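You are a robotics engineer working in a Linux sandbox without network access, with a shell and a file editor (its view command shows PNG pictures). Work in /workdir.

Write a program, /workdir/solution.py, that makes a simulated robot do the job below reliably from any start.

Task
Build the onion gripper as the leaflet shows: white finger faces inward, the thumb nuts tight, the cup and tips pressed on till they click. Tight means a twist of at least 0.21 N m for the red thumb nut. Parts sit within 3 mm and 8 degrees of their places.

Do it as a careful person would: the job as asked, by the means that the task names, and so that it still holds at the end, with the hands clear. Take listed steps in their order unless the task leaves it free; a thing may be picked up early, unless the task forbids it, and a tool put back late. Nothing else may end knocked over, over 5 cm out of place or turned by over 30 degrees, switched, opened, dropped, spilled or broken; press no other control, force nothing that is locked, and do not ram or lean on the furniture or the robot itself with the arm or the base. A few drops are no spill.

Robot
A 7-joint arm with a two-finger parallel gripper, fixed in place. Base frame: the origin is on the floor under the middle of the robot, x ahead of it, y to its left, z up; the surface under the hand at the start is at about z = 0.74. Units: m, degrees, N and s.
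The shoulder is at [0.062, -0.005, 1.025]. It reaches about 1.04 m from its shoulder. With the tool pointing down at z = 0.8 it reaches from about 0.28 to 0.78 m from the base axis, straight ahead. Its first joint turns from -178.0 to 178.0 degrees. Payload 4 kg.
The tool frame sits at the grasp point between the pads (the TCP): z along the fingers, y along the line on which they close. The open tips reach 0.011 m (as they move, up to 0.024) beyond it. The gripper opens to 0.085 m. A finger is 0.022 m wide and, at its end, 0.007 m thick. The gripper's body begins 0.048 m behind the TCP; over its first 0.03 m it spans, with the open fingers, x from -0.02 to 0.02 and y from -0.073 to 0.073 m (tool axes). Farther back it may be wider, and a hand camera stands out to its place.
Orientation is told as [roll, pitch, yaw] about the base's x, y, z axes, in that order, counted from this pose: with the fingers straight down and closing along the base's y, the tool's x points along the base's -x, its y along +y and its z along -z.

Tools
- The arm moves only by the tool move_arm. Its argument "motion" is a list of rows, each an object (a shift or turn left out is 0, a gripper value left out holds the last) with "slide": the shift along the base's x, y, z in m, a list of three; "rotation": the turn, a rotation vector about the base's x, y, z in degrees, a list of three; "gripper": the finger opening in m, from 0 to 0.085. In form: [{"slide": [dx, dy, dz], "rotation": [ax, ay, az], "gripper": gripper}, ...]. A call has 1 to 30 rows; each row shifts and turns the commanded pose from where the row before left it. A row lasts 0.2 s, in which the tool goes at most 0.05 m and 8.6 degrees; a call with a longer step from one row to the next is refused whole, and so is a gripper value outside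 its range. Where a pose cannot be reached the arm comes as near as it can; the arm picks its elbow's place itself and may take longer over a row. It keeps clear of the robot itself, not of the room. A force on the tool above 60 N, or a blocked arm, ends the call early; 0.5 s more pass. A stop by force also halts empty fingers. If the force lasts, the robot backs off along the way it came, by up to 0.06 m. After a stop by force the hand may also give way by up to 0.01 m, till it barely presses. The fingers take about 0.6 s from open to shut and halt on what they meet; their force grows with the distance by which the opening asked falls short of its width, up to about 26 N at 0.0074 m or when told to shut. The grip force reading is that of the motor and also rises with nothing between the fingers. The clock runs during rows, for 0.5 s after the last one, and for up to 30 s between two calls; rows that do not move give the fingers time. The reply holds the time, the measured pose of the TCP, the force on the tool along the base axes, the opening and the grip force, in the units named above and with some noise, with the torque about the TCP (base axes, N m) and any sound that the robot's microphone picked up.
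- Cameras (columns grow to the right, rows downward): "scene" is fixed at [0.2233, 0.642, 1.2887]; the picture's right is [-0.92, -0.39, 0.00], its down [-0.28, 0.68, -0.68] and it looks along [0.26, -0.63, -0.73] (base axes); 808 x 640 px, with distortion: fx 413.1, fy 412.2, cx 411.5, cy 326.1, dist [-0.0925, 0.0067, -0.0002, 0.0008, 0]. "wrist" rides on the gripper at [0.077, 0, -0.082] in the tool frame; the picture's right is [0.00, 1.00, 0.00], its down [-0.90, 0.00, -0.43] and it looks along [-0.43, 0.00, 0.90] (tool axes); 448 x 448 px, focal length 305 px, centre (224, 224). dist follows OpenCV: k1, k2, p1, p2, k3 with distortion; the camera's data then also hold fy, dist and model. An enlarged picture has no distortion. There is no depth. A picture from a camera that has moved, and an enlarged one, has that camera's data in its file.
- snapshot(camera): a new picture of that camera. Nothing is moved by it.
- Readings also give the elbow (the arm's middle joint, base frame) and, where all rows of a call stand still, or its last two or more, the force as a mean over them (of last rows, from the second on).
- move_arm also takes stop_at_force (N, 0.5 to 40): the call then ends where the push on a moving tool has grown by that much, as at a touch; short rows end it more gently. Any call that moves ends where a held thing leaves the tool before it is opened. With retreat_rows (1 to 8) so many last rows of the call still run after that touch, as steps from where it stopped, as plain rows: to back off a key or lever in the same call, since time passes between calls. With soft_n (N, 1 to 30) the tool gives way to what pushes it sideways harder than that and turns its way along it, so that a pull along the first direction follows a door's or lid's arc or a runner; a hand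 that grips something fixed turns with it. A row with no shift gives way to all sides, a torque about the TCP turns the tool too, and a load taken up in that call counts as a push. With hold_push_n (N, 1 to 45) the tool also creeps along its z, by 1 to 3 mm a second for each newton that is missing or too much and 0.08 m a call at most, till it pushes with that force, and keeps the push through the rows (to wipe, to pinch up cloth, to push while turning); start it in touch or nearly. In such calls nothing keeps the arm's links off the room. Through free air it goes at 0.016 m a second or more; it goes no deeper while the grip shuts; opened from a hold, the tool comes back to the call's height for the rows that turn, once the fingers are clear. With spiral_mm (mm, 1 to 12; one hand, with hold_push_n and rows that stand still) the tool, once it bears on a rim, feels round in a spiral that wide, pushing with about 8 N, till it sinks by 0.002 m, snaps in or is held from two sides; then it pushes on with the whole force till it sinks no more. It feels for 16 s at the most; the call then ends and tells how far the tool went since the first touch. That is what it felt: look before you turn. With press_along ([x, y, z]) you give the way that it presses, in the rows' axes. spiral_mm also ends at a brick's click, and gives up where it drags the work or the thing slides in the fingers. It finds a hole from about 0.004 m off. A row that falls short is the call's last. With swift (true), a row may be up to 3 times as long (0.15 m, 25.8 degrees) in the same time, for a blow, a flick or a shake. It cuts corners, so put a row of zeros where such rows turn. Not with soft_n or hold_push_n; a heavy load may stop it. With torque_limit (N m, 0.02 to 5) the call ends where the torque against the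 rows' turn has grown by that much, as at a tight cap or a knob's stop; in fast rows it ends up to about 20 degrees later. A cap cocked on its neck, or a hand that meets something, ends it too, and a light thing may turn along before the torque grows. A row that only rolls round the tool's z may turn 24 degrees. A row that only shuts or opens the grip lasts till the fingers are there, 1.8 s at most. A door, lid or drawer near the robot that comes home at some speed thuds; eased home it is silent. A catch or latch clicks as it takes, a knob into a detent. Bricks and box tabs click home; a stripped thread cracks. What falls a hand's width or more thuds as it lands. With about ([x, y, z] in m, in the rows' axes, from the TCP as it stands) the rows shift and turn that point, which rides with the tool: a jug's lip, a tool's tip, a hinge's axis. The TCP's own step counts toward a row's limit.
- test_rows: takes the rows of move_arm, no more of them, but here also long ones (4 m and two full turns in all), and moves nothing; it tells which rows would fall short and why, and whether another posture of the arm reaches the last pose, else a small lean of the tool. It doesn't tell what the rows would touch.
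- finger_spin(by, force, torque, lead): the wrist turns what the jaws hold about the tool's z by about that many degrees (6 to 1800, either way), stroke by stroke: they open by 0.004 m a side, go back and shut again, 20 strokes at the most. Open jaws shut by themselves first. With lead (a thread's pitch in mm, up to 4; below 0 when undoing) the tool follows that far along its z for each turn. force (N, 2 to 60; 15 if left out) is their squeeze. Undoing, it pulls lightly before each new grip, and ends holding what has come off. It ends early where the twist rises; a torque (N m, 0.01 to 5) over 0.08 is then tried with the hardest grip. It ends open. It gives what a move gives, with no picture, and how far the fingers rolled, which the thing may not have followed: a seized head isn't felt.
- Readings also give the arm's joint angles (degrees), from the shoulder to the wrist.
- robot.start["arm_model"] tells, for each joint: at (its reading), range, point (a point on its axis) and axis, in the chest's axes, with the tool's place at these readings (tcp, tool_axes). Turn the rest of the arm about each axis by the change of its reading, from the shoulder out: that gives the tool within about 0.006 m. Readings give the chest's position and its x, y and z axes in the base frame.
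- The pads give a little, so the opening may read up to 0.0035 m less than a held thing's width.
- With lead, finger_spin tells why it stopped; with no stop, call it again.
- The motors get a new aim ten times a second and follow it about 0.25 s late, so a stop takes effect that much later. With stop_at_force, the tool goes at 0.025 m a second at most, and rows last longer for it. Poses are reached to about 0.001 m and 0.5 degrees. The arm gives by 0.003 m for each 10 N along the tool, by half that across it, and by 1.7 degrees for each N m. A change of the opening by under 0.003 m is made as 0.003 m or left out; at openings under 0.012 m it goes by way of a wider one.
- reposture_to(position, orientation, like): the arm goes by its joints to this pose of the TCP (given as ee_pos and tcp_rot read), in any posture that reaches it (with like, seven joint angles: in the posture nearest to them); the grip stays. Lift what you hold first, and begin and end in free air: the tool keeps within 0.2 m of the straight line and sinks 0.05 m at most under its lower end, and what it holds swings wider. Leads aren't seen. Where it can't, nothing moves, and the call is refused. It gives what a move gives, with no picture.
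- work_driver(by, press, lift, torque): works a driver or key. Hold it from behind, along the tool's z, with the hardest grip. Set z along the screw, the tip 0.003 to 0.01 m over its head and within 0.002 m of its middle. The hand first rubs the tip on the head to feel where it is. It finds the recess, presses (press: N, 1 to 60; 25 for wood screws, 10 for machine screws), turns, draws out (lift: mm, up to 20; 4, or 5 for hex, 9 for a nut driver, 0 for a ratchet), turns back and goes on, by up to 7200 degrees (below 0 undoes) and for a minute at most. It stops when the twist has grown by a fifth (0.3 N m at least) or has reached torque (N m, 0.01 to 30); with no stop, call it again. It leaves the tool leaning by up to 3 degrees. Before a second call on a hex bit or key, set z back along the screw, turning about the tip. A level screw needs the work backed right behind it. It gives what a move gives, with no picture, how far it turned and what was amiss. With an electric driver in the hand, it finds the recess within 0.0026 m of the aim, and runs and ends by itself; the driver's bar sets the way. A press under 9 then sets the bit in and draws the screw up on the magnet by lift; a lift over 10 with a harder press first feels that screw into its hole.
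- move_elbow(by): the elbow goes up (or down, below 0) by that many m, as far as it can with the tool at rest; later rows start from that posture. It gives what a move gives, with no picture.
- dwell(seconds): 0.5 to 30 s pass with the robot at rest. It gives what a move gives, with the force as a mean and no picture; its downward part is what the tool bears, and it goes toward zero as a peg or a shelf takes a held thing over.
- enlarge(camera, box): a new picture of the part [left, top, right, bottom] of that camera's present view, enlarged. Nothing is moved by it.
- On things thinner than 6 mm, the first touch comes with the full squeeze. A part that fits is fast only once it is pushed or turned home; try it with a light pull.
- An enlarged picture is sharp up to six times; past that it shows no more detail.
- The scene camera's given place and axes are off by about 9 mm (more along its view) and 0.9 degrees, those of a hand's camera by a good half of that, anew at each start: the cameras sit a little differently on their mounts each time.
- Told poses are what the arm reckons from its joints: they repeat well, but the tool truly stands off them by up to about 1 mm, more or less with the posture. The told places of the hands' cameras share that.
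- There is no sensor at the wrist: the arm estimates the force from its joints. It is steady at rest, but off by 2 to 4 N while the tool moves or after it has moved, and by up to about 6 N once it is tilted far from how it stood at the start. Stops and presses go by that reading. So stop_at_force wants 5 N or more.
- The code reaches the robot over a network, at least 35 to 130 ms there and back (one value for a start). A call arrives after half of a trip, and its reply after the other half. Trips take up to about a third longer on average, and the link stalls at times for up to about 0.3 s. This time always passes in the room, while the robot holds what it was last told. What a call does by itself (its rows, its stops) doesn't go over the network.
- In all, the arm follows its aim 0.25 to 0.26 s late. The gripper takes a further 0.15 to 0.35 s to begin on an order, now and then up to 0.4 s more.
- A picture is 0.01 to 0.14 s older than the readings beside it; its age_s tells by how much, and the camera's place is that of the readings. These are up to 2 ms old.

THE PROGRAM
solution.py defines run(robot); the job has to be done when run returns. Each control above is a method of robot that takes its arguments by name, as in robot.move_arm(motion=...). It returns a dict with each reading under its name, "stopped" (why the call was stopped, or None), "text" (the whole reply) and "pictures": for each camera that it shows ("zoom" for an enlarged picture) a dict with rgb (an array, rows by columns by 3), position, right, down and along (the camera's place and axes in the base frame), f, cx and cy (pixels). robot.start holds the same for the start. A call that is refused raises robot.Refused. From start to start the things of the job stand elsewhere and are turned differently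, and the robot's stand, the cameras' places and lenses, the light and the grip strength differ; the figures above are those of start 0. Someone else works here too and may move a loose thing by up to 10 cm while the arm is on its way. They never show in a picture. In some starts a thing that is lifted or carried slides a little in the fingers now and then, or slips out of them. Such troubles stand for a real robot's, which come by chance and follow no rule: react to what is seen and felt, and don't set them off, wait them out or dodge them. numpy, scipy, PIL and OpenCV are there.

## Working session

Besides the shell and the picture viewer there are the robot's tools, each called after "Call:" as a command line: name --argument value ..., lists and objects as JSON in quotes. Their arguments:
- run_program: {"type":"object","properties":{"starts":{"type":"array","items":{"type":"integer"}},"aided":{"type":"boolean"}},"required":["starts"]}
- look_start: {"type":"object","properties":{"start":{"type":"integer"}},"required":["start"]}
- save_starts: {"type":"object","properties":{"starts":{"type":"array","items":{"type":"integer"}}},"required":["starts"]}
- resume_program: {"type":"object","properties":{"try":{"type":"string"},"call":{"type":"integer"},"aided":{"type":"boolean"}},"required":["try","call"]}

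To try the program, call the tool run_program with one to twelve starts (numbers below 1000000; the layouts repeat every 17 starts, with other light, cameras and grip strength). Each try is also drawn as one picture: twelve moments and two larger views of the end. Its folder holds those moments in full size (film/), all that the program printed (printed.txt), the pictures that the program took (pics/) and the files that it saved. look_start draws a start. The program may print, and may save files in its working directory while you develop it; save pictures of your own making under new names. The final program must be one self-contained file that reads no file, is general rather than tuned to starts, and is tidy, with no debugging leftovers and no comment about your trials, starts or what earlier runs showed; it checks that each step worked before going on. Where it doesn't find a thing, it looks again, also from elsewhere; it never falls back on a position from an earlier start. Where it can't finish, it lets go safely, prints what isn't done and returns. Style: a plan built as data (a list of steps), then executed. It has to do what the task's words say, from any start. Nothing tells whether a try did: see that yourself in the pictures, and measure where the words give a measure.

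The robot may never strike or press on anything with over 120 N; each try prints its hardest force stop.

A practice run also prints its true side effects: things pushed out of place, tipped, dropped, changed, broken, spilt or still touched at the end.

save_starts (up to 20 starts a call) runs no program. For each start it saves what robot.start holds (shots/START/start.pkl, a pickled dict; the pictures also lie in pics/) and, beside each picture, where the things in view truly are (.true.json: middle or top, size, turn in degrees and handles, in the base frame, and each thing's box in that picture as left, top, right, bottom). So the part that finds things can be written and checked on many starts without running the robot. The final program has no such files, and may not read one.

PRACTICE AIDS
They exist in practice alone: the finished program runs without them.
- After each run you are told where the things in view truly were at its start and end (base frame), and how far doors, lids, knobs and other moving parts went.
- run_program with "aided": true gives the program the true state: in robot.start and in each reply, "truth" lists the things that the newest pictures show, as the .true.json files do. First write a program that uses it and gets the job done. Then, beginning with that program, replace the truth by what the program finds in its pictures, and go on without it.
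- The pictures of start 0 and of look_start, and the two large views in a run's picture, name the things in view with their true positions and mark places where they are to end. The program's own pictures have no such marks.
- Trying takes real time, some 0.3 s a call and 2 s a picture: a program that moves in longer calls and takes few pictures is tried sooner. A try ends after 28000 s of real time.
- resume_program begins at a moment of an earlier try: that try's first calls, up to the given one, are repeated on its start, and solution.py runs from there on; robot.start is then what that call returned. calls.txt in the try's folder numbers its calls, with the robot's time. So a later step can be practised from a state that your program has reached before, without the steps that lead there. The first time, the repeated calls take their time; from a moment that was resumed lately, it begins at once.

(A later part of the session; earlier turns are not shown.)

```bash
cd /workdir; cat dev/f_bench.py dev/g_grips.py
```

```text
# ---------------------------------------------------------------- what is known of the bench

def solids_of(things):
    return [carry(thing.pose, solid) for thing in things for solid in thing.kind.shape.solids]


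def among(thing, others):
    """Whether a part of that kind is at the same place among the others."""
    return any(other.kind is thing.kind and apart(other.pose, thing.pose) < 0.005 for other in others)


class Bench:
    """Looks at the bench with the hand's camera and keeps what it has found."""

    def __init__(self, robot, arm):
        self.robot, self.arm = robot, arm
        self.mount, self.balance = np.eye(4), np.ones(3)
        self.table = 0.74
        self.palm = None
        self.loose = []               # parts still to be fitted
        self.places = []              # where parts have been taken from
        self.fitted = []              # parts on the palm, with poses in its frame

    def view_of(self, picture, past_held):
        """The picture as a view, without what the gripper's fingers and the held part hide."""
        view = View(picture, self.mount, self.balance)
        view.tool = view.told @ inverse(CAMERA)
        solids = gripper_solids(self.arm.opening)[:8] + solids_of([self.arm.held] if self.arm.held and past_held else [])
        return view.behind([carry(view.tool, solid) for solid in solids])

    def snapshot(self):
        return self.view_of(self.robot.snapshot(camera='wrist')['pictures']['wrist'], True)

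    def zoom(self, points, margin, past_held=True):
        """An enlarged view of the points, with a margin in mm."""
        local = carry(inverse(self.arm.tool @ CAMERA @ self.mount), points)
        pixels = 305 * local[:, :2] / local[:, 2:] + 224
        low, high = pixels.min(0), pixels.max(0)
        half = np.clip((high - low).max() / 2 + margin * MM * 305 / local[:, 2].min(), 38, 224)
        middle = np.clip((low + high) / 2, half, 448 - half)
        box = [int(v) for v in (*(middle - half), *(middle + half))]
        return self.view_of(self.robot.enlarge(camera='wrist', box=box)['pictures']['zoom'], past_held)

    def close_up(self, kind, pose, margin=8, past_held=True):
        """An enlarged view of a part that is expected at the pose."""
        points = np.vstack(kind.shape.solids)
        points[:, 2] = np.maximum(points[:, 2], kind.shape.above * MM)
        return self.zoom(carry(pose, points), margin, past_held)

    def go_above(self, point, aside=0.0, back=0.03):
        """Brings the camera over a point, looking down from a height at which the hand clears the leaflet."""
        eye = np.array([*point[:2], self.table + 0.4])
        if self.palm is not None:
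            away = (eye - self.palm[:3, 3]) * [1, 1, 0]
            eye -= away * max(0.0, 1 - 0.38 / max(np.linalg.norm(away), 0.01))
        direction = bearing(eye - SHOULDER)
        tool = hand((0, 0, 0), direction + 180, CAMERA_LEAN)
        tool[:3, 3] = eye + aside * heading(direction + 90) - back * heading(direction) - (tool @ CAMERA)[:3, 3]
        self.arm.travel(within_reach(tool), self.carry_height(), None if self.arm.held else WIDE_OPEN)

    def look_down(self, point, radius, aside=0.0):
        """A view of the bench round a point."""
        self.go_above(point, aside)
        return self.zoom(circle(radius / MM, 0) + [*point[:2], self.table], 25)

    def views_round(self, kind, pose):
        """Enlarged views of a part from three sides."""
        views = []
        for aside, back in ((0.14, 0.0), (0.0, 0.14), (-0.14, 0.0)):
            self.go_above(Thing(kind, pose).middle(), aside, back)
            views.append(self.close_up(kind, pose, 16).behind(self.screens(pose)))
        return views

    def assembly(self):
        return [Thing(thing.kind, self.palm @ thing.pose) for thing in self.fitted]

    def obstacles(self, with_palm=True):
        studs = [Thing(STUD, self.palm @ standing(x * MM, y * MM, 0)) for x, y in CORNERS]
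        return self.loose + self.assembly() + ([Thing(PALM, self.palm)] + studs if with_palm else [])

    def carry_height(self, kind=None):
        """The TCP's height at which the hand passes over everything, with the part that it holds or will hold."""
        arm = self.arm
        tallest = max([self.table + TRAY_FLOOR + FINGER.height * MM]
                      + [thing.points()[:, 2].max() for thing in self.loose + self.assembly()])
        hang = -(arm.held.points() @ arm.tool[2, :3]).min() if arm.held else 0
        return tallest + max(hang, tip_reach(0) + (max(kind.tips, 5) if kind else 5) * MM) + 0.022

    def screens(self, pose):
        """The tall parts that may hide something at the pose."""
        eye = (self.arm.tool @ CAMERA)[:2, 3]
        return solids_of(thing for thing in self.loose + self.assembly()
                         if thing.kind in (FINGER, STEM, CUP, TIP) and apart(thing.pose, pose) > 0.01
                         and lean_of(thing.pose) < 45
                         and np.linalg.norm(thing.pose[:2, 3] - eye) < np.linalg.norm(pose[:2, 3] - eye) + 0.01)

    def known(self, kind):
        return [thing for thing in self.loose if thing.kind is kind]

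    def missing(self, kind):
        return kind.count - sum(thing.kind is kind for thing in self.fitted)

    def level_of(self, kind):
        return self.table + (RAIL_TOP if kind is PLATE else TRAY_FLOOR)

    def over_palm(self, point):
        return np.abs(carry(inverse(self.palm), point)[:2]).max() < 0.08

    def stands(self, thing):
        """Whether the part stands upright on the tray or the table, as it was laid out."""
        return lean_of(thing.pose) < 1 and abs(thing.pose[2, 3] - self.level_of(thing.kind)) < 0.0075

    def surface_at(self, point):
        """The height of the tray, the plate or the palm at the point."""
        layer = self.top_layer()
        tops = [thing.pose[2, 3] + thing.kind.height * MM
                for thing in [Thing(layer.kind, self.palm @ layer.pose)] + self.known(PLATE)
                if np.abs(carry(inverse(thing.pose), point)[:2]).max() < 0.075]
        return max(tops, default=self.table + TRAY_FLOOR)

    def refresh(self, view, centre, radius):
        """Brings the list of the standing parts near the centre up to date."""
        def in_plain_view(thing):
            return (np.linalg.norm(thing.pose[:2, 3] - centre) < radius - 0.005
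                    and view.shows(view.project(thing.points())).all())

        for kind in filter(self.missing, KINDS):
            found = [thing for thing in seek(view, kind, self.level_of(kind), centre, radius)
                     if not self.over_palm(thing.pose[:3, 3])]
            kept = [old for old in self.known(kind) if old.studied and (not self.stands(old) or among(old, found))]
            found = kept + [new for new in found if clearance(new.middle()[None], kept) > 0.005]
            self.loose = found + [old for old in self.loose if old.kind is not kind or not (
                old in kept or in_plain_view(old) or any(apart(old.pose, new.pose) < 0.015 for new in found))]

    def glance(self, place, radius=0.22):
        """Looks for standing parts from two sides, so that drawings of them drop out; returns the last view."""
        before = self.loose
        self.refresh(self.look_down(place, radius, 0.05), place, radius)
        first, view = self.loose, self.look_down(place, radius, -0.05)
        self.refresh(view, place, radius)
        self.loose = [thing for thing in self.loose if among(thing, before) or (thing not in first and among(thing, first))]
        return view

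    def survey(self, place, kind, radius=0.16):
        """Looks anew at all that stands or lies round a place where something has happened to a part of that kind."""
        self.loose = before = [thing for thing in self.loose
                               if self.stands(thing) or np.linalg.norm(thing.middle()[:2] - place) > radius - 0.02]
        view = self.glance(place, radius)
        disturbed = {kind} | {old.kind for old in before if not among(old, self.loose)}
        self.loose = [thing for thing in self.loose if thing.kind not in disturbed or among(thing, before)]
        for sort in sorted(KINDS, key=lambda sort: sort is not kind):
            blanks = []
            while (len(self.known(sort)) < self.missing(sort) and len(blanks) < 3
                   and (sort in disturbed or sort.shape.colour in HUES)):
                others = [thing for thing in self.loose + self.assembly() if thing.kind is not PLATE or sort is SLEEVE]
                guesses = self.guesses(view.behind(solids_of(others + blanks)), sort, place, radius)
                if not guesses:
                    break
                views = self.views_round(sort, guesses[0])
                pose, agreement = fit_lying(views, sort, guesses)
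                thing = Thing(sort, pose, views)
                note('studied', sort.name, np.round(thing.middle() / MM, 1), 'lean', round(lean_of(pose)), round(bearing(pose[:3, 2])), round(agreement, 2))
                if agreement > 0.55 and clearance(thing.middle()[None], others) > 0:
                    self.loose.append(thing)
                else:
                    blanks.append(Thing(sort, guesses[0]))

    def guesses(self, view, kind, centre, radius):
        """Poses that a part may have at the place near the centre that looks most like it; the best first."""
        level = self.table + TRAY_FLOOR
        if kind is PLATE:
            return [pose for score, pose in plate_guesses(view, level, centre, radius) if score > 0.4]
        score, pose = lying_guesses(view, kind, level, centre, radius)[0]
        note('guess', kind.name, round(score, 2), np.round(pose[:3, 3], 3))
        if score < (0.05 if kind is SLEEVE else 0.4):
            return []
        middle = Thing(kind, pose).middle()
        level = self.surface_at(middle)
        centre = view.on_level(view.project(middle), level + 0.012)[:2]
        return [pose for _, pose in lying_guesses(view, kind, level, centre, 0.012 + kind.height * MM / 5)]

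    def find(self, kind):
        """The loose parts of a kind; if none is known, looks for standing ones, then for fallen ones."""
        for look in (self.glance, lambda place: self.survey(place, kind, 0.2)):
            for place in () if self.known(kind) else self.places_to_look(kind, self.level_of(kind)):
                look(place)
                note('looked for', kind.name, np.round(place, 3), [t.kind.name for t in self.loose])
                if self.known(kind):
                    break
        if not self.known(kind):
            raise Setback('no %s was found' % kind.name)
        return self.known(kind)

    def kit_area(self, *more):
        """The outline round the palm, all places where parts are or were, and some more points."""
        corners = carry(self.palm, oblong(150, 150, 0))
        points = [point[:2] for point in (*corners, *self.places, *(thing.middle() for thing in self.loose), *more)]
        return cv2.convexHull(np.array(points, np.float32))[:, 0]

    def free_spots(self, near):
        """Spots among the kit where the picture shows a bare surface; the roomiest first."""
        view = self.look_down(near, 0.25)
        grey = cv2.GaussianBlur(view.rgb.mean(2), (0, 0), 1.2)
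        bare = (cv2.morphologyEx(grey, cv2.MORPH_GRADIENT, np.ones((3, 3))) < 0.012 + 0.03 * grey) & (view.open > 0)
        room = cv2.distanceTransform(bare.astype(np.uint8), cv2.DIST_L2, 5)
        steps = np.arange(-0.24, 0.25, 0.02)
        spots = np.array([(near[0] + x, near[1] + y, self.table + TRAY_FLOOR) for x in steps for y in steps])
        spots = spots[depth_in(self.kit_area(), spots[:, :2]) > 0]
        rooms = view.sample(view.project(spots)[None], room)[0] / view.pixels_per_mm(spots[0])
        merit = np.minimum(rooms, 50) - 40 * np.linalg.norm(spots[:, :2] - near[:2], axis=1)
        return [spots[k] for k in np.argsort(-merit) if rooms[k] > 24 and not self.over_palm(spots[k])][:30]

    def top_layer(self):
        """The palm or, once it is on, the plate, with its pose in the palm's frame."""
        return next((thing for thing in self.fitted if thing.kind is PLATE), Thing(PALM, np.eye(4)))

    def fit_top_layer(self, view, palm, freedom, reaches, lift=0.0):
        """Fits the palm or the plate in a view, past the parts that stand out of it."""
        layer = self.top_layer()
        guess = shifted(palm @ layer.pose, z=lift)
        floor = guess[2, 3] + layer.kind.height * MM
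        solids = solids_of(Thing(thing.kind, palm @ thing.pose) for thing in self.fitted if thing.kind is not PLATE)
        solids = [np.maximum(solid, [-9, -9, floor]) for solid in solids if solid[:, 2].max() > floor]
        return fit([view.behind(solids)], layer.kind.shape, guess, freedom, reaches)

    def locate_palm(self, view, near, radius, freedom):
        """The palm's pose within the radius of that one, and the agreement."""
        layer, fits = self.top_layer(), []
        for guess in [near @ layer.pose] + square_guesses(view, layer.kind, near @ layer.pose, radius):
            fits.append(self.fit_top_layer(view, guess @ inverse(layer.pose), freedom, (8, 4, 2, 1)))
            if fits[-1][1] > 0.85:
                break
        pose, agreement = max(fits, key=lambda result: result[1])
        return pose @ inverse(layer.pose), agreement

    def track_palm(self):
        """Brings the palm's pose up to date from where the hand is, or seeks it anew; tells by how much it changed."""
        pose, agreement = self.fit_top_layer(self.snapshot(), self.palm, [5, 5, 1, 0, 0, 3], (4, 2, 1))
        palm = pose @ inverse(self.top_layer().pose)
        note('palm', np.round((palm[:3, 3] - self.palm[:3, 3]) / MM, 2), round(yaw_of(palm) - yaw_of(self.palm), 2), round(agreement, 2))
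        if agreement < 0.55:
            self.find_palm()
            return np.inf
        change, self.palm = apart(palm, self.palm), standing(*palm[:2, 3], self.table, yaw_of(palm))
        return change

    def places_to_look(self, kind, level):
        """Where the scene camera shows something like that part, and in between, places all round."""
        middle = (self.arm.tool if self.palm is None else self.palm)[:2, 3].copy()
        step = 0.2 if self.palm is None else 0.3
        ring = [middle + step * heading(bearing(middle) + angle)[:2] for angle in (90, -90, 45, -45, 135, -135, 0)]
        tried = []
        for fallback in ring + [middle]:
            view = View(self.robot.snapshot(camera='scene')['pictures']['scene'])
            hints = [place for place in likely_places(view, kind, level, middle, 0.6) if place[0] > 0]
            for place in hints[:kind.count + 1] + [fallback]:
                if 0.3 < np.linalg.norm(place) < 1.05 and all(np.linalg.norm(place - old) > 0.1 for old in tried):
                    tried.append(place)
                    yield place

    def palm_near(self, place):
        """Looks for the palm round the place, and once more from straight above it; tells whether it is there."""
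        first = self.palm is None
        freedom = [10, 10, 20, 1, 1, 5] if first else [10, 10, 1, 0, 0, 5]
        for _ in range(2):
            view = self.look_down(place, 0.22)
            if first:
                bright = view.rgb.mean(2) > np.percentile(view.rgb.mean(2), 80)
                pale = view.rgb[bright & (likeness(view.rgb, 'white') > 0.9)]
                self.balance = self.balance * (pale.mean() / pale.mean(0) if len(pale) else 1)
            near = standing(*place, self.table, 0 if first else yaw_of(self.palm))
            palm, agreement = self.locate_palm(view, near, 0.22, freedom)
            note('palm near', np.round(palm[:3, 3], 4), round(yaw_of(palm), 1), round(agreement, 2))
            place = palm[:2, 3]
            if agreement > 0.7:
                self.palm = standing(*place, palm[2, 3] if first else self.table, yaw_of(palm))
                return True
            if agreement < 0.3:
                break
        return False

    def find_palm(self):
        if self.palm is not None and self.palm_near(self.palm[:2, 3]):
            return
        layer = self.top_layer()
        if not any(map(self.palm_near, self.places_to_look(layer.kind, self.table + layer.pose[2, 3]))):
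            raise Setback('the palm was not found')

    def calibrate(self):
        """Finds how the camera sits on the hand, from views of the palm, and the table's height, by a touch."""
        direction = bearing(self.palm[:3, 3] - SHOULDER)
        sights = []
        for wind, lean, distance, aside in ((180, 0, 0.21, 0.06), (180, 0, 0.21, -0.06), (90, 0, 0.3, 0),
                                            (90, 0, 0.19, 0), (270, 0, 0.21, -0.05), (270, 0, 0.21, 0.05)):
            tool = hand((0, 0, 0), direction + wind, lean)
            target = carry(tool @ CAMERA, [aside, -0.25 * distance, distance])
            tool[:3, 3] = carry(self.palm, [0, 0, PALM.height * MM]) - target
            self.arm.travel(within_reach(tool), self.table + 0.145)
            view = self.snapshot()
            pose, agreement = self.locate_palm(view, self.palm, 0.04, [20, 20, 20, 2, 2, 3])
            if agreement > 0.6:
                sights.append((view, find_edges(view, PALM.shape, pose, 1.0)))
        if len(sights) < 4:
            raise Setback('the palm was not seen well enough to check the camera')
        self.solve_mount(sights)
        spot = min(carry(self.palm, fourfold(np.array([28, 28, PALM.height]) * MM)), key=np.linalg.norm)
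        above = hand(spot + [0, 0, tip_reach(0) + 0.016], direction + 180)
        self.arm.travel(above, self.table + 0.13, 0.0)
        if self.arm.move(shifted(above, z=-0.04), 0.002, stop_at_force=7):
            raise Setback('the palm was not felt')
        self.table = self.palm[2, 3] = self.arm.tool[2, 3] - tip_reach(0) - PALM.height * MM
        self.solve_mount(sights)
        self.arm.travel(shifted(above, z=0.08), self.table, WIDE_OPEN)
        if self.track_palm() > 0.004:
            raise Setback('the palm has been moved')

    def solve_mount(self, sights):
        def poses(values):
            return nudged(np.eye(4), values[:6]), nudged(self.palm, [*values[6:8], 0, 0, 0, values[8]])

        def residuals(values):
            mount, palm = poses(values)
            gaps = [soften(misfit(view, edges, palm, view.told @ mount), 0.4) for view, edges in sights]
            return np.concatenate(gaps + [values / [2, 2, 2, 0.3, 0.3, 0.3, 30, 30, 10]])

        self.mount, self.palm = poses(least_squares(residuals, np.zeros(9), x_scale=1.0).x)

# ---------------------------------------------------------------- choosing a grip

def surface_points(solids, spacing=0.004):
    """Points along the lines between each solid's corners."""
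    points = []
    for corners in solids:
        for k, a in enumerate(corners):
            for b in corners[k + 1:]:
                points.append(np.linspace(a, b, int(np.linalg.norm(b - a) / spacing) + 2))
    points = np.vstack(points)
    return points[np.unique(np.round(points / 0.002), axis=0, return_index=True)[1]]


def clearance(points, things):
    """The least distance from the points to the things, whose solids are taken as prisms from the foot."""
    least = 0.05
    for thing in things:
        extent = 0.05 + max(2 * thing.kind.half[0], thing.kind.height / 2) * MM
        if np.min(np.linalg.norm(points[::20, :2] - thing.middle()[:2], axis=1)) > extent:
            continue
        local = carry(inverse(thing.pose), points)
        for solid in thing.kind.shape.solids:
            if thing.kind.period:
                aside = np.linalg.norm(np.maximum(np.abs(local[:, :2]) - solid[:, :2].max(0), 0), axis=1)
            else:
                aside = np.linalg.norm(local[:, :2], axis=1) - solid[:, 0].max()
            along = np.maximum(local[:, 2] - solid[:, 2].max(), -local[:, 2])
            least = min(least, np.maximum(aside, along).min())
    return least


def grip_on(kind, yaw, lean):
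    """The tool's pose in the frame of a part that it holds."""
    tool = hand((0, 0, 0), yaw, lean)
    along = tool[:3, 2]
    tip = 0.005 * along * [1, 1, 0] + [0, 0, kind.tips * MM + 0.011 * abs(np.sin(np.radians(lean)))]
    return frame(tip - tip_reach(kind.width * MM) * along, tool[:3, :3])


def plate_grip(yaw, lean, roll):
    """The tool's pose in the plate's frame, with one pad in the middle hole and one on the edge at +y."""
    rotation = turn(x=-roll) @ hand((0, 0, 0), 0, lean)[:3, :3]
    depth = min(11, 17 - PLATE.width * np.sin(np.radians(roll)) - 11 * np.sin(np.radians(abs(lean))))
    inner_tip = np.array([0, 11.75, PLATE.height]) + rotation[:, 2] * depth
    inner_tip[0] -= rotation[0, 2] * min(depth, PLATE.height) / 2
    position = (inner_tip + rotation[:, 1] * PLATE.width / 2) * MM - rotation[:, 2] * tip_reach(PLATE.width * MM)
    return standing(0, 0, 0, yaw) @ frame(position, rotation)


def grips(kind):
    """The grips to choose from, as groups that differ in yaw only; each with its cost, the cheapest first."""
    if kind is PLATE:
        tilts = sorted(((lean, roll) for lean in (0, 2, -2, 4, -4, 7, -7) for roll in (0, 2, 4, 6, 8, 10, 12)),
                       key=lambda tilt: np.hypot(*tilt))
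        return [(5 * np.hypot(*tilt), [plate_grip(yaw, *tilt) for yaw in range(0, 360, 90)]) for tilt in tilts]
    return [(abs(lean), [grip_on(kind, yaw, lean) for yaw in range(0, 360, 90 if kind.period else 15)])
            for lean in (0, 4, -4, 8, -8, 12, -12, 16, -16, 20, -20, 25, -25, 30, -30)]


def awkwardness(tool, height, hand_points, things):
    """The cost of working at this pose, which is come to from that height; infinite where it can't be done."""
    if not (reachable(tool) and reachable(shifted(tool, z=0.035))):
        return np.inf
    points = carry(tool, hand_points)
    room = clearance(points[points[:, 2] < tool[2, 3] + 0.11], things)
    if room < 0.002:
        return np.inf
    return (3 * max(0.0, 0.012 - room) + 0.6 * apart(lifted(tool, height), tool)) / MM + abs(winding(tool) - 180) / 20


@dataclass
class Move:
    """A way to grip a part that lies anyhow, and to turn it before it is set down."""
    cost: float
    tool: np.ndarray              # the tool's pose as it grips
    held: np.ndarray              # the part's pose in the tool's frame
    rest: np.ndarray              # the part's pose as it is set down on the origin
    hold: float                   # how far the part reaches in between the pads, in mm


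def best_hold(kind, slant, heights_and_leans):
    """Where a pad, slanted to the part's axis, holds it best and clears the floor in each of the part's poses.

    Each pose is told by the heights of the part's foot and top and by the tool's lean. Returns the hold, the
    place on the axis that the pad's middle line crosses, and how far the pad reaches beyond that (mm).
    """
    places = np.arange(kind.waist[0], kind.waist[1] + 1.0)
    depths = np.full(len(places), 8.0)
    for foot, top, lean in heights_and_leans:
        heights = foot + (top - foot) * places / kind.height
        depths = np.minimum(depths, (heights - 2 - 11 * abs(np.sin(np.radians(lean)))) / np.cos(np.radians(lean)))
    along = places - places[:, None]
    within = np.minimum(depths[:, None] + along * np.cos(np.radians(slant)), 11 - np.abs(along * np.sin(np.radians(slant))))
    holds = np.minimum(np.sort(within)[:, -5], 7) - 0.01 * np.abs(places - places.mean())
    return holds.max(), places[holds.argmax()], depths[holds.argmax()]


def turning_moves(thing):
    """The moves that stand a part up, then those that turn it half way, then those that only shift it."""
    kind, axis, floor = thing.kind, thing.pose[:3, 2], thing.points()[:, 2].min()
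    end_on = abs(axis[2]) > 0.93
    moves = []
    for azimuth in yaw_of(thing.pose) + np.arange(0, 360, 90 if kind.period else 30) if end_on else [bearing(axis)]:
        tilt = wrap(bearing([axis[2], axis @ heading(azimuth)]) - 90) + 90
        plane = turn(z=azimuth) @ turn(y=tilt)
        roll = turn(z=90 * round(yaw_of(plane.T @ thing.pose[:3, :3]) / 90))
        part = frame(thing.middle() - plane[:, 2] * kind.height * MM / 2, plane @ roll)
        askew = abs(axis @ plane[:, 1]) * 100
        goals = ([(0.5 * left, left) for left in range(0, kind.rights + 1, 10)]
                 + ([(100, 90), (110, 100)] if tilt > 135 else []) + [(200, tilt)])
        for cost, goal in goals:
            rest = resting(kind, turn(y=goal) @ roll, np.zeros(2), 0)
            for lean in range(-48, 49, 6):
                after = lean - tilt + goal
                if abs(after) > 52:
                    continue
                hold, place, depth = best_hold(kind, tilt - lean, [
                    (*(carry(pose, [[0, 0, 0], [0, 0, kind.height * MM]])[:, 2] - level) / MM, angle)
                    for pose, level, angle in ((part, floor, lean), (rest, 0, after))])
                for side in (1, -1) if hold > 1.5 else ():
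                    tool = hand(carry(part, [0, 0, place * MM]), azimuth + 90 - 90 * side, side * lean)
                    tool = tool @ frame((0, 0, depth * MM - tip_reach(kind.width * MM)))
                    effort = cost + askew + (lean ** 2 + after ** 2) / 200 - 4 * hold
                    moves.append(Move(effort, tool, inverse(tool) @ part, rest, hold))
    return sorted(moves, key=lambda move: move.cost)
```

```bash
cd /workdir; sed -n 1,330p dev/h_build.py
```

```text
# ---------------------------------------------------------------- the work

@dataclass
class Step:
    name: str
    method: str
    kind: Kind
    seat: np.ndarray              # the part's pose after the step, in the palm's frame
    entry: float = 0              # how far above the seat it meets its hole or its pin, in mm
    pin: Thing = None             # what it goes onto, if that stands out of the plate


THREAD = 6                        # a nut's thread starts this many mm above its seat; its pitch is 1 mm
NUT_ROOM = 0.034                  # the opening between two strokes
DEV = {}
TIGHT = 0.21                      # N m
TRIES = 6                         # for each step


def room_opening(kind):
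    return (kind.width + (9 if kind is PLATE else 14)) * MM


def hand_points(kind):
    return surface_points(gripper_solids(room_opening(kind)))


def is_tight(twists):
    """Whether the twists read at each step of 5 degrees show a tight nut, with room for the readings' noise.

    Either the twist is far above what is asked, or it was above that and the hand has turned on by 60 degrees.
    A weak grip slips over the nut's ribs then, with the most twist that it can give.
    """
    earlier = [np.mean(twists[k:k + 3]) for k in range(len(twists) - 14)]
    return sum(twists[-2:]) / 2 > TIGHT + 0.17 or max(earlier, default=0) > TIGHT + 0.03


class Builder:
    """Takes the parts one by one and fits them."""

    def __init__(self, robot):
        self.arm = Arm(robot)
        self.bench = Bench(robot, self.arm)
        self.setbacks = (Setback, robot.Refused)
        self.source = None            # where the held part was taken
        self.tried = []               # the grips tried in this step
        self.drawn = False            # whether the plate has been drawn along its rails

    # ------------------------------------------------------------ taking a part

    def retry_cost(self, tool):
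        """Makes a grip dearer if one like it has been tried at that place."""
        return 30 * sum(apart(tool, old) < 0.02 and abs(wrap(hand_yaw(tool) - hand_yaw(old), 180)) < 40
                        for old in self.tried)

    def seat_tool(self, step, grip, points):
        """The best pose of the tool for putting a part that is held so on its seat, and its cost."""
        seat = self.bench.palm @ step.seat
        yaws = [0] if step.kind is FINGER else range(0, 360, step.kind.period or 15)
        others = [] if step.kind is PLATE else self.bench.obstacles(with_palm=False)
        tools = [seat @ standing(0, 0, 0, yaw) @ grip for yaw in yaws]
        costs = [awkwardness(tool, self.bench.carry_height(step.kind), points, others) for tool in tools]
        return tools[int(np.argmin(costs))], min(costs)

    def choose_grip(self, step, near=None):
        """The upright part and the grip that are the easiest to take and to put in place; rather one near that pose."""
        bench, kind = self.bench, step.kind
        things = [thing for thing in bench.known(kind) if kind is PLATE or bench.stands(thing)]
        height, points = bench.carry_height(kind), hand_points(kind)
        least, choice = np.inf, None
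        for tilt_cost, group in grips(kind):
            placing = {}
            for thing in things if tilt_cost < least else ():
                others = [other for other in bench.obstacles() if other is not thing]
                detour = 15 if near is not None and apart(thing.pose, near) > 0.03 else 0
                for k, grip in enumerate(group):
                    tool = thing.pose @ grip
                    cost = tilt_cost + detour + self.retry_cost(tool) + awkwardness(tool, height, points, others)
                    if cost >= least:
                        continue
                    key = k if kind is FINGER else 0
                    if key not in placing:
                        placing[key] = self.seat_tool(step, grip, points)[1]
                    if cost + placing[key] < least:
                        least, choice = cost + placing[key], (thing, grip)
        return choice

    def fetch(self, step):
        """Takes a part of the step's kind; first stands up what has fallen, if it is needed or in the way."""
        bench = self.bench
        for _ in range(8):
            wanted = bench.find(step.kind)
            in_the_way = [thing for thing in bench.loose if bench.over_palm(thing.middle())]
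            if step.kind is PLATE and not self.drawn and bench.stands(wanted[0]):
                self.draw_nearer(wanted[0])
            choice = self.choose_grip(step)
            if choice and all(thing is choice[0] for thing in in_the_way):
                return self.take(step, *choice)
            fallen = [thing for thing in bench.loose if not bench.stands(thing) and thing not in wanted]
            self.stand_up([thing for thing in in_the_way or wanted + fallen if thing.kind is not PLATE])
        raise Setback('no %s could be stood up' % step.kind.name)

    def take(self, step, thing, grip):
        """Grips a part where it stands, and lifts it."""
        arm, bench, kind = self.arm, self.bench, step.kind
        height = bench.carry_height(kind)
        for _ in range(4):
            arm.travel(lifted(thing.pose @ grip, height), height, room_opening(kind))
            bench.refresh(bench.snapshot(), thing.pose[:2, 3], 0.11)
            choice = self.choose_grip(step, thing.pose)
            if not choice:
                raise Setback('the %s is no longer where it was seen' % kind.name)
            thing, grip = choice
            if (apart(lifted(thing.pose @ grip, height), arm.tool) < 0.02
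                    and np.linalg.norm(turn_between(thing.pose @ grip, arm.tool)) < 35):
                break

        def drawn_back(distance):
            tool = thing.pose @ grip
            return tool @ frame((0, 0, -distance * MM)) if kind is PLATE else shifted(tool, z=distance * MM)

        sights = []
        self.watch(thing, sights, 0.6, 'A')
        above = drawn_back(kind.height - kind.tips + 10)
        arm.must_follow(straight(arm.aim, lifted(above, arm.aim[2, 3])))
        arm.must_follow(straight(arm.aim, above, 0.02))
        self.watch(thing, sights, 0.45, 'B')
        self.tried.append(thing.pose @ grip)
        for aside in (0, 0.7, -0.7) if kind is PLATE else (0,):
            miss = frame((aside * MM, 0, 0))
            if kind is PLATE:
                arm.settle(drawn_back(13) @ miss, 0.35 * MM)
            short = self.descend(drawn_back(0 if kind is PLATE else 1) @ miss)
            if short < (4 if kind is not PLATE else 1 if bench.stands(thing) else 7):
                break
        else:
            raise Setback('the hand met something beside the %s' % kind.name)
        if kind is not PLATE:
            self.watch(thing, sights, 0.3, 'C')
            arm.settle(drawn_back(short and short + 2), 0.5 * MM)
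        self.close_on(thing)
        pose = arm.held.pose
        if kind is not PLATE:
            pose[1, 3] = 0
        twist = hand_yaw(inverse(pose))
        arm.held.pose = pose @ standing(0, 0, 0, wrap(twist, 90) if kind.period else twist)
        self.check_held(just_gripped=True)
        arm.must_follow(straight(arm.aim, shifted(arm.aim, z=0.015), 0.008))

    def descend(self, tool):
        """Goes down to the pose by feel; tells by how many mm it was stopped short."""
        if self.arm.move(tool, 0.004, stop_at_force=7):
            return 0.0
        note('descent stopped', np.round(offset(tool, self.arm.tool), 2))
        return max(0.0, self.arm.tool[2, 3] - tool[2, 3]) / MM

    def close_on(self, thing):
        arm, bench = self.arm, self.bench
        width = arm.grip(0.0)
        note('gripped', thing.kind.name, width, arm.reply['finger_force'], 'lean', round(tilt_of(arm.tool), 1))
        bench.loose.remove(thing)
        bench.places.append(thing.middle())
        if width < 0.5 * thing.kind.width * MM:
            raise Setback('the %s was missed' % thing.kind.name)
        arm.held, self.source = Thing(thing.kind, inverse(arm.tool) @ thing.pose), thing.pose

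    def draw_nearer(self, plate):
        """If the plate lies too far off, hooks the shut fingers into a window and draws it along its rails."""
        arm, bench = self.arm, self.bench
        if any(reachable(shifted(plate.pose @ plate_grip(yaw, 0, 4), z=0.035)) for yaw in range(0, 360, 90)):
            return
        row = np.mean([nut.pose[:3, 3] for nut in bench.find(NUT)], 0)
        way = 90 * round(bearing(carry(inverse(plate.pose), row)) / 90)
        if heading(yaw_of(plate.pose) + way) @ (SHOULDER - plate.pose[:3, 3]) < 0:
            way += 180
        hook = standing(0, 0, 0, way) @ hand((0.054, 0, 0.001), 0, 25) @ frame((0.011, 0, -tip_reach(0)))
        arm.travel(shifted(plate.pose @ hook, z=0.07), bench.carry_height(), WIDE_OPEN)
        self.watch(plate, [], 0.6)
        arm.grip(0.0)
        arm.settle(shifted(plate.pose @ hook, z=0.012))
        pull = heading(yaw_of(plate.pose) + way)
        self.drawn = self.descend(plate.pose @ hook) < 2
        if self.drawn:
            arm.move(shifted(arm.aim, *(0.055 * pull)), 0.005, stop_at_force=15)
        arm.move(arm.aim @ frame((0, 0, -0.03)), 0.01)
        bench.glance(plate.pose[:2, 3])
        note('drawn', self.drawn, bench.find(PLATE)[0].pose[:3, 3])

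    def watch(self, thing, sights, least, tag=''):
        """Takes one more close view of a part that stands still, and fits its pose to all of them."""
        kind = thing.kind
        view = self.bench.close_up(kind, thing.pose).behind(self.bench.screens(thing.pose))
        freedom = np.array([5, 5, 2, 0, 0, 10 if kind.period else 0])
        pose, agreement = fit([view], kind.shape, thing.pose, freedom, (4, 2, 0.8))
        if agreement < (min(least, 0.4) if thing.studied else least):
            note('watch', tag, kind.name, 'agreement', round(agreement, 2))
            self.bench.loose.remove(thing)
            raise Setback('the %s does not stand as it seemed to' % kind.name)
        sights.append((view, find_edges(view, kind.shape, pose, 0.6)))
        thing.pose = solve_pose(sights, thing.pose, freedom * [1, 1, 1 if len(sights) > 1 else 0, 1, 1, 1])
        note('watch', tag, kind.name, np.round(thing.pose[:3, 3] / MM, 1), round(yaw_of(thing.pose), 1), 'single', np.round((pose[:3, 3] - thing.pose[:3, 3]) / MM, 1), round(agreement, 2))

    def check_held(self, just_gripped=False):
        """Looks how the part sits in the hand: the grip may have shifted it sideways, and carrying downwards."""
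        held = self.arm.held
        kind = held.kind
        view = self.bench.close_up(kind, self.arm.tool @ held.pose, past_held=False)
        guess = view.tool @ held.pose
        closing = np.abs(held.pose[1, :2]) > 0.7
        sideways, down = (2, 0) if just_gripped else (0.4, 5)
        freedom = [*np.where(closing, 0.3, sideways), down, *np.where(closing, down / 5, 0), 1.5 if kind.period else 0]
        if kind is PLATE:
            freedom = [2, 2, 3, 3, 3, 1]
        pose, agreement = fit([view], kind.shape, guess, freedom, (4, 2, 0.8))
        note('held', kind.name, np.round(offset(guess, pose), 2), round(agreement, 2), self.arm.opening)
        if agreement < 0.75 and not just_gripped:
            guesses = [shifted(guess, z=-slide * MM) for slide in np.arange(5, kind.height - kind.tips - 2, 5)]
            slid, better = best_fit([view], kind.shape, guesses, freedom, (4, 2, 0.8))
            note('   slid', np.round(offset(guess, slid), 2), round(better, 2))
            if better > agreement + 0.1:
                pose, agreement = slid, better
        if agreement > 0.5:
            held.pose = inverse(view.tool) @ pose
        elif not just_gripped:
            raise Setback('the %s has shifted in the hand' % kind.name)

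    # ------------------------------------------------------------ parts that have fallen

    def plan_move(self, thing):
        """The cheapest way to take a part and set it down on a free spot: the move and the part's last pose."""
        bench, kind = self.bench, thing.kind
        spots, points = bench.free_spots(thing.middle()), hand_points(kind)
        others = [other for other in bench.obstacles() if other is not thing]
        area = bench.kit_area(np.zeros(2), thing.middle())

        def has_room(tool, least):
            if not (reachable(tool) and reachable(shifted(tool, z=0.035)) and 60 < winding(tool) < 300
                    and depth_in(area, (wrist_of(tool) + SHOULDER)[None, :2])[0] > -0.03):
                return False
            placed = carry(tool, points)
            return placed[points[:, 2] < -0.03, 2].min() > bench.table + 0.02 and clearance(placed, others) > least

        def can_go_on(pose):
            return lean_of(pose) < 45 or any(has_room(move.tool, 0.006) for move in turning_moves(Thing(kind, pose))[:6])

        hopeless = set()
        for move in sorted(turning_moves(thing), key=lambda move: move.cost + self.retry_cost(move.tool) / 10):
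            end = tuple(np.round((move.rest @ inverse(move.held))[2, :3], 1)) + (round(move.rest[2, 2], 1),)
            if end in hopeless or not has_room(move.tool, 0.002):
                continue
            for spot in spots:
                poses = [standing(*spot, yaw) @ move.rest for yaw in range(0, 360, 15)]
                for pose in sorted(poses, key=lambda pose: abs(winding(pose @ inverse(move.held)) - 180)):
                    if has_room(pose @ inverse(move.held), 0.006) and can_go_on(pose):
                        return move, pose
            hopeless.add(end)
        return None

    def stand_up(self, things):
        """Takes one of these parts and sets it down on a free spot: upright, or a step nearer to that."""
        arm, bench = self.arm, self.bench
        plans = ((thing, self.plan_move(thing)) for thing in things)
        thing, plan = next(((thing, plan) for thing, plan in plans if plan), (None, None))
        if not plan:
            raise Setback('there is no way to take the part')
        (move, pose), kind = plan, thing.kind
        note('stand up', kind.name, np.round(thing.middle(), 3), 'lean', round(lean_of(thing.pose)), 'cost', round(move.cost, 1), 'hold', round(move.hold, 1), 'tool', round(tilt_of(move.tool)), round(winding(move.tool)), '->', np.round(pose[:3, 3], 3), round(lean_of(pose)), round(tilt_of(pose @ inverse(move.held))), round(winding(pose @ inverse(move.held))))
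        height = bench.carry_height(kind) + 0.02
        self.tried.append(move.tool)
        above = shifted(move.tool, z=max(0.02, thing.points()[:, 2].max() + 0.025 - move.tool[2, 3]))
        arm.travel(above, height, room_opening(kind))
        arm.settle(above)
        middle = thing.middle()
        thing.pose, agreement = fit([*thing.studied, bench.close_up(kind, thing.pose)], kind.shape, thing.pose, [3, 3, 3, 3, 3, 0])
        note('refit', np.round((thing.middle() - middle) / MM, 1), round(agreement, 2))
        tool = shifted(move.tool, *(thing.middle() - middle))
        arm.settle(shifted(tool, z=above[2, 3] - tool[2, 3]))
        if self.descend(tool) > move.hold:
            raise Setback('the hand met something beside the %s' % kind.name)
        self.close_on(thing)
        arm.must_follow(straight(arm.aim, shifted(arm.aim, z=0.04), 0.008))
        self.put_down(pose, height)
        bench.survey(pose[:2, 3], kind)

    def put_down(self, pose, height):
        """Carries the held part to the pose, sets it down by feel and lets it go."""
        arm = self.arm
        tool = pose @ inverse(arm.held.pose)
        arm.travel(shifted(tool, z=0.02), height)
        arm.move(shifted(tool, z=-0.015), 0.002, stop_at_force=7)
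        self.let_go()

    # ------------------------------------------------------------ fitting a part

    def sight_pin(self, step):
        """How far the pin that the part goes onto stands from where it is expected."""
        kind, guess = step.pin.kind, self.bench.palm @ step.pin.pose
        view = self.bench.close_up(kind, guess).behind(self.bench.screens(guess))
        guesses = [nudged(guess, [x, y, 0, 0, 0, 0]) for x, y in ((0, 0), (2, 0), (-2, 0), (0, 2), (0, -2))]
        pose, agreement = best_fit([view], kind.shape, guesses, [1.5, 1.5, 0, 0, 0, 2 if kind.period else 0], (2, 1, 0.6))
        note('pin', np.round((pose[:3, 3] - guess[:3, 3]) / MM, 2), round(agreement, 2))
        return pose[:3, 3] - guess[:3, 3] if agreement > 0.5 else None

    def bring(self, step):
        """Fetches a part and brings it to just above where it enters; returns the part's pose at the seat."""
        arm, bench, kind = self.arm, self.bench, step.kind
        self.fetch(step)
        height = bench.carry_height(kind)

        def above(distance):
            return shifted(bench.palm @ seat @ inverse(arm.held.pose), z=distance * MM)

        for _ in range(4):
            tool, cost = self.seat_tool(step, inverse(arm.held.pose), hand_points(kind))
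            if cost == np.inf:
                raise Setback('the %s cannot be put in place as it is held' % kind.name)
            seat = inverse(bench.palm) @ standing(*(bench.palm @ step.seat)[:3, 3], yaw_of(tool @ arm.held.pose))
            arm.travel(lifted(tool @ frame((0, -0.12 if kind is PLATE else 0, 0)), height), height)
            if bench.track_palm() > 0.01:
                continue
            hover = above(step.entry + 12 + max(kind.tips, 0) / 5) @ frame((0, 0, -0.022 if step.pin else 0))
            arm.must_follow(straight(arm.aim, lifted(hover, arm.aim[2, 3])))
            arm.must_follow(straight(arm.aim, hover, 0.02) + [hover])
            self.check_held()
            shift = self.sight_pin(step) if step.pin else None
            if shift is not None:
                seat = inverse(bench.palm) @ shifted(bench.palm @ seat, *shift)
            elif kind is not PLATE and bench.track_palm() > 0.004:
                continue
```

```bash
cd /workdir; sed -n 330,600p dev/h_build.py
```

```text
                continue
            arm.settle(above(step.entry + 3))
            note('settled', np.round((arm.tool[:3, 3] - above(0)[:3, 3]) / MM, 2), np.round(turn_between(above(0), arm.tool), 2))
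            return bench.palm @ seat
        raise Setback('the place for the %s was not seen well' % kind.name)

    def gap_to(self, seat):
        """How far the held part is above the seat, in mm."""
        return ((self.arm.tool @ self.arm.held.pose)[2, 3] - seat[2, 3]) / MM

    def lower(self, seat, gap):
        """Lowers the held part till it rests at that many mm above the seat."""
        arm = self.arm
        arm.move(shifted(arm.aim, z=(gap - 3 - self.gap_to(seat)) * MM), 0.002, stop_at_force=7)
        note('down', np.round(((arm.tool @ arm.held.pose)[:3, 3] - seat[:3, 3]) / MM, 2), arm.force, bool(arm.stopped))
        for width in (2, 4):
            if self.gap_to(seat) < gap + 3:
                return
            arm.feel_in(8, width)
            note('felt', np.round(((arm.tool @ arm.held.pose)[:3, 3] - seat[:3, 3]) / MM, 2), arm.force, arm.stopped)
        if self.gap_to(seat) > gap + 3:
            raise Setback('the %s did not go in' % arm.held.kind.name)

    def let_go(self):
        arm = self.arm
        kind, arm.held = arm.held.kind, None
        arm.grip(room_opening(kind) - (3 * MM if kind is PLATE else 0))
        arm.must_follow(straight(arm.aim, within_reach(shifted(arm.aim, z=(kind.height - kind.tips + 12) * MM)), 0.01))

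    def sits(self, kind, seat):
        """Looks whether the part sits on its seat; in doubt, from three sides."""
        bench = self.bench

        def shown_by(views, least):
            pose, agreement = fit(views, kind.shape, seat, [0.5, 0.5, 3, 0, 0, 5 if kind.period else 0])
            note('confirm', kind.name, np.round((inverse(seat) @ pose)[:3, 3] / MM, 2), round(yaw_of(inverse(seat) @ pose), 1), round(agreement, 2))
            return agreement > least and abs(pose[2, 3] - seat[2, 3]) < 0.003

        return (shown_by([bench.close_up(kind, seat).behind(bench.screens(seat))], 0.6)
                or shown_by(bench.views_round(kind, seat), 0.5))

    def set_down(self, step):
        """Lowers a part into its pocket or onto its stud."""
        seat = self.bring(step)
        self.lower(seat, 0)
        self.let_go()
        if not self.sits(step.kind, seat):
            raise Setback('the %s does not sit in its place' % step.kind.name)
        self.bench.fitted.append(Thing(step.kind, inverse(self.bench.palm) @ seat))

    def slide_on(self, step):
        """Threads the plate onto the fingers as far as the hand can go with it, and lets it slide on."""
        arm = self.arm
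        seat = self.bring(step)
        for gap in (50, 44):
            arm.move(shifted(seat @ inverse(arm.held.pose), z=gap * MM), 0.002, stop_at_force=7)
            note('lowered', round(self.gap_to(seat), 1), arm.force, arm.stopped)
            if self.gap_to(seat) > gap + 2:
                raise Setback('the plate did not go over the fingers')
            self.check_held()
        self.let_go()
        arm.must_follow(straight(arm.aim, within_reach(shifted(arm.aim, z=0.03))))
        self.bench.fitted.append(Thing(PLATE, inverse(self.bench.palm) @ seat))

    def bed_down(self, step):
        """Looks whether the plate lies on the sleeves; if it has caught, rubs it down at its highest corner."""
        arm, bench = self.arm, self.bench
        layer = bench.top_layer()
        seat = bench.palm @ layer.pose
        for attempt in range(4):
            view = bench.look_down(seat[:2, 3], 0.11) if attempt else bench.snapshot()
            fits = [bench.fit_top_layer(view, bench.palm, [3, 3, 10, 3, 3, 2], (6, 3, 1.5, 0.8), gap * MM)
                    for gap in (0, 9, 18, 30)]
            pose, agreement = max(fits, key=lambda result: result[1])
            note('confirm plate', np.round(offset(seat, pose), 2), round(agreement, 2))
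            spots = carry(pose, fourfold(np.array([40, 40, PLATE.height]) * MM))
            if agreement > 0.6 and spots[:, 2].max() < seat[2, 3] + (PLATE.height + 4) * MM:
                layer.pose = inverse(bench.palm) @ standing(*pose[:2, 3], seat[2, 3], yaw_of(pose))
                return
            if attempt and agreement > 0.5:
                self.rub_down(spots[np.argsort(-spots[:, 2])[(attempt - 1) % 2]], seat)
        raise Setback('the plate does not lie on the sleeves')

    def rub_down(self, spot, seat):
        """Presses lightly on the plate with the shut fingers and moves them in a small circle."""
        arm, bench = self.arm, self.bench
        points, others = surface_points(gripper_solids(0)), bench.obstacles(with_palm=False)
        tools = [hand((*spot[:2], seat[2, 3] + 0.01 + tip_reach(0)), yaw) for yaw in range(0, 360, 15)]
        tool = min(tools, key=lambda tool: awkwardness(tool, bench.carry_height(), points, others))
        arm.travel(shifted(tool, z=spot[2] - seat[2, 3] + 0.005), bench.carry_height(), 0.0)
        if not arm.move(shifted(tool, z=-0.008), 0.002, stop_at_force=7):
            arm.follow([shifted(arm.aim, *(0.002 * heading(angle))) for angle in range(0, 720, 45)], hold_push_n=8)

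    def stroke_for(self, seat):
        """The tool's pose on the seated nut from which the longest clockwise stroke begins, and its angle."""
        points = surface_points(gripper_solids(NUT_ROOM))
        others = self.bench.obstacles(with_palm=False)
        others = [thing for thing in others if apart(thing.pose, seat) > 0.01]
        direction = bearing(seat[:3, 3] - SHOULDER)
        for lean in (0, 4, 7, 10):
            tools = [standing(*seat[:3, 3], direction + wind) @ shifted(grip_on(NUT, 0, lean), z=0.0055)
                     for wind in range(45, 316, 15)]
            best, run = (0, None), 0
            for tool in tools:
                run = run + 1 if reachable(tool) and clearance(carry(tool, points), others) > 0.001 else 0
                best = max(best, (run - 1, tool), key=lambda stroke: stroke[0])
            if best[0] >= 6 or (lean == 10 and best[0] >= 3):
                return best[1], best[0] // 3 * 45
        raise Setback('there is no room to turn the nut')

    def turn_down(self, step):
        """Turns the nut that sits on its stud down, stroke by stroke, till it is tight."""
        arm, bench = self.arm, self.bench
        nut = min((thing for thing in bench.fitted if thing.kind is NUT), key=lambda nut: apart(nut.pose, step.seat))
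        nut.pose[2, 3] = step.seat[2, 3]
        seat = bench.palm @ nut.pose
        first, angle = self.stroke_for(seat)
        centre = seat[:3, 3] if tilt_of(first) > 1 else None
        note('stroke', angle, tilt_of(first), winding(first))
        arm.travel(shifted(first, z=(THREAD + 16) * MM), bench.carry_height(), NUT_ROOM)
        if self.descend(shifted(first, z=(THREAD - 2) * MM)) > 2:
            raise Setback('the hand met something beside the nut')

        def go_back():
            start = shifted(first, z=max(0, THREAD - 2 - turned / 360) * MM)
            arm.grip(NUT_ROOM)
            arm.twist(winding(start) - winding(arm.aim), centre)
            arm.settle(start, 0.6 * MM)

        def grip_anew():
            go_back()
            if arm.grip(0.0) < 0.02:
                raise Setback('the nut is not on its stud')

        def twist_after_a_step():
            arm.twist(-5, centre)
            return arm.reply['moment'][2]

        turned, free_run = 0, 360 * THREAD - 20
        while turned < (1 if DEV.get('quick') else free_run - 10):
            grip_anew()
            before, push = winding(arm.tool), {'hold_push_n': 4} if turned < 200 else {}
            arm.twist(-min(angle, free_run - turned), centre, torque_limit=0.4, **push)
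            turned += max(before - winding(arm.tool), 10)
            note('turned', round(turned), np.round((arm.tool[:3, 3] - first[:3, 3]) / MM, 1), arm.opening, arm.force, arm.reply['moment'][2], (arm.stopped or '')[:20])
        go_back()
        tare = np.mean([twist_after_a_step() for _ in range(0 if DEV.get('quick') else 9)][1:] or [0])
        twists = []
        while not is_tight(twists) and not DEV.get('quick'):
            if len(twists) > 150:
                note('loose', np.round(twists, 2).tolist())
                raise Setback('the nut did not get tight')
            if len(twists) % (angle // 5) == 0:
                grip_anew()
            twists.append(twist_after_a_step() - tare)
        note('tighten', round(tare, 2), np.round(twists, 2).tolist(), arm.opening)
        arm.grip(NUT_ROOM)
        arm.must_follow(straight(arm.aim, shifted(arm.aim, z=0.022), 0.01))
        if not DEV.get('quick') and not self.sits(NUT, seat):
            raise Setback('the nut is not down on the plate')

    def press_on(self, step):
        """Presses the part onto its nipple till it clicks."""
        arm = self.arm
        seat = self.bring(step)
        self.lower(seat, 1)
        forces = []
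        while 'snap' not in str(arm.reply.get('heard')):
            if arm.force[2] > 36 or len(forces) > 14:
                note('no click', forces, self.gap_to(seat))
                raise Setback('the %s did not click' % step.kind.name)
            arm.move(shifted(arm.aim, z=-0.0025))
            forces.append(float(arm.force[2]))
        note('clicked', forces, round(self.gap_to(seat), 1))
        arm.move(arm.tool)
        self.bench.fitted.append(Thing(step.kind, inverse(self.bench.palm) @ seat))
        self.let_go()
        if DEV: self.sits(step.kind, seat)

    # ------------------------------------------------------------ running the plan

    def get_ready(self, step):
        self.bench = Bench(self.arm.robot, self.arm)
        self.bench.find_palm()
        self.bench.calibrate()

    def free_hand(self, kind):
        """Sets down what the hand holds where it was taken, opens it and lifts it clear."""
        arm, bench = self.arm, self.bench
        arm.aim = arm.tool.copy()
        if arm.held:
            self.put_down(self.source, bench.carry_height())
        elif 0.003 < arm.opening < room_opening(kind) - 0.008:
            arm.grip(arm.opening + 0.007)
        arm.move(lifted(arm.aim, bench.carry_height() + 0.03), 0.02)

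    def recover(self, step):
        """After a setback: frees the hand and looks at all that is near; tells whether the step is done after all."""
        arm, bench, kind = self.arm, self.bench, step.kind
        last, held = arm.tool[:3, 3], arm.held
        self.free_hand(kind)
        if kind is PALM:
            return False
        if bench.over_palm(last):
            bench.find_palm()
            if not held and step.method in ('set_down', 'slide_on') and self.sits(kind, bench.palm @ step.seat):
                bench.fitted.append(Thing(kind, step.seat.copy()))
                return True
        bench.survey(self.source[:2, 3] if held else last[:2], kind)
        return False

    def perform(self, step):
        """Does a step, with some more tries after a setback; tells whether it is done."""
        self.tried = []
        for attempt in range(TRIES):
            try:
                if not (attempt and self.recover(step)):
                    getattr(self, step.method)(step)
                return True
            except self.setbacks as setback:
                note('SETBACK', step.name, setback, np.round(self.arm.tool[:3, 3], 3))
                print('%s: %s' % (step.name, setback))
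        return False

    def stand_clear(self, kind):
        for _ in range(3):
            try:
                return self.free_hand(kind)
            except self.setbacks as setback:
                print('letting go: %s' % setback)


def seat_at(x, y, z, yaw=0.0):
    return standing(x * MM, y * MM, z * MM, yaw)


POCKETS = [(50, 0, -90), (0, 50, 0), (-50, 0, 90), (0, -50, 180)]
PLAN = [
    Step('find the palm', 'get_ready', PALM, seat_at(0, 0, 0)),
    Step('stem in', 'set_down', STEM, seat_at(0, 0, 24), 12),
    *(Step('sleeve %d on' % k, 'set_down', SLEEVE, seat_at(x, y, 36), 32) for k, (x, y) in enumerate(CORNERS, 1)),
    *(Step('finger %d in' % k, 'set_down', FINGER, seat_at(x, y, 24, yaw), 12) for k, (x, y, yaw) in enumerate(POCKETS, 1)),
    Step('plate on', 'slide_on', PLATE, seat_at(0, 0, 50), 69),
    Step('plate down', 'bed_down', PLATE, seat_at(0, 0, 50)),
    *(step for k, (x, y) in enumerate(CORNERS[::2] + CORNERS[1::2], 1) for step in (
        Step('nut %d on' % k, 'set_down', NUT, seat_at(x, y, 56 + THREAD), 6, Thing(STUD, seat_at(x, y, 0))),
        Step('nut %d tight' % k, 'turn_down', NUT, seat_at(x, y, 56)))),
    Step('cup on', 'press_on', CUP, seat_at(0, 0, 78), 8, Thing(STEM_TOP, seat_at(0, 0, 24))),
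    *(Step('tip %d on' % k, 'press_on', TIP, seat_at(x, y, 109.5), 8.5, Thing(FINGER_TOP, seat_at(x, y, 24, yaw)))
      for k, (x, y, yaw) in enumerate(POCKETS, 1)),
]


def run(robot):
    builder, left = Builder(robot), list(PLAN)
    while left and builder.perform(left[0]):
        left.pop(0)
    builder.stand_clear((left or PLAN)[0].kind)
    print('Not done: ' + ', '.join(step.name for step in left) if left else 'The onion gripper is built.')
```

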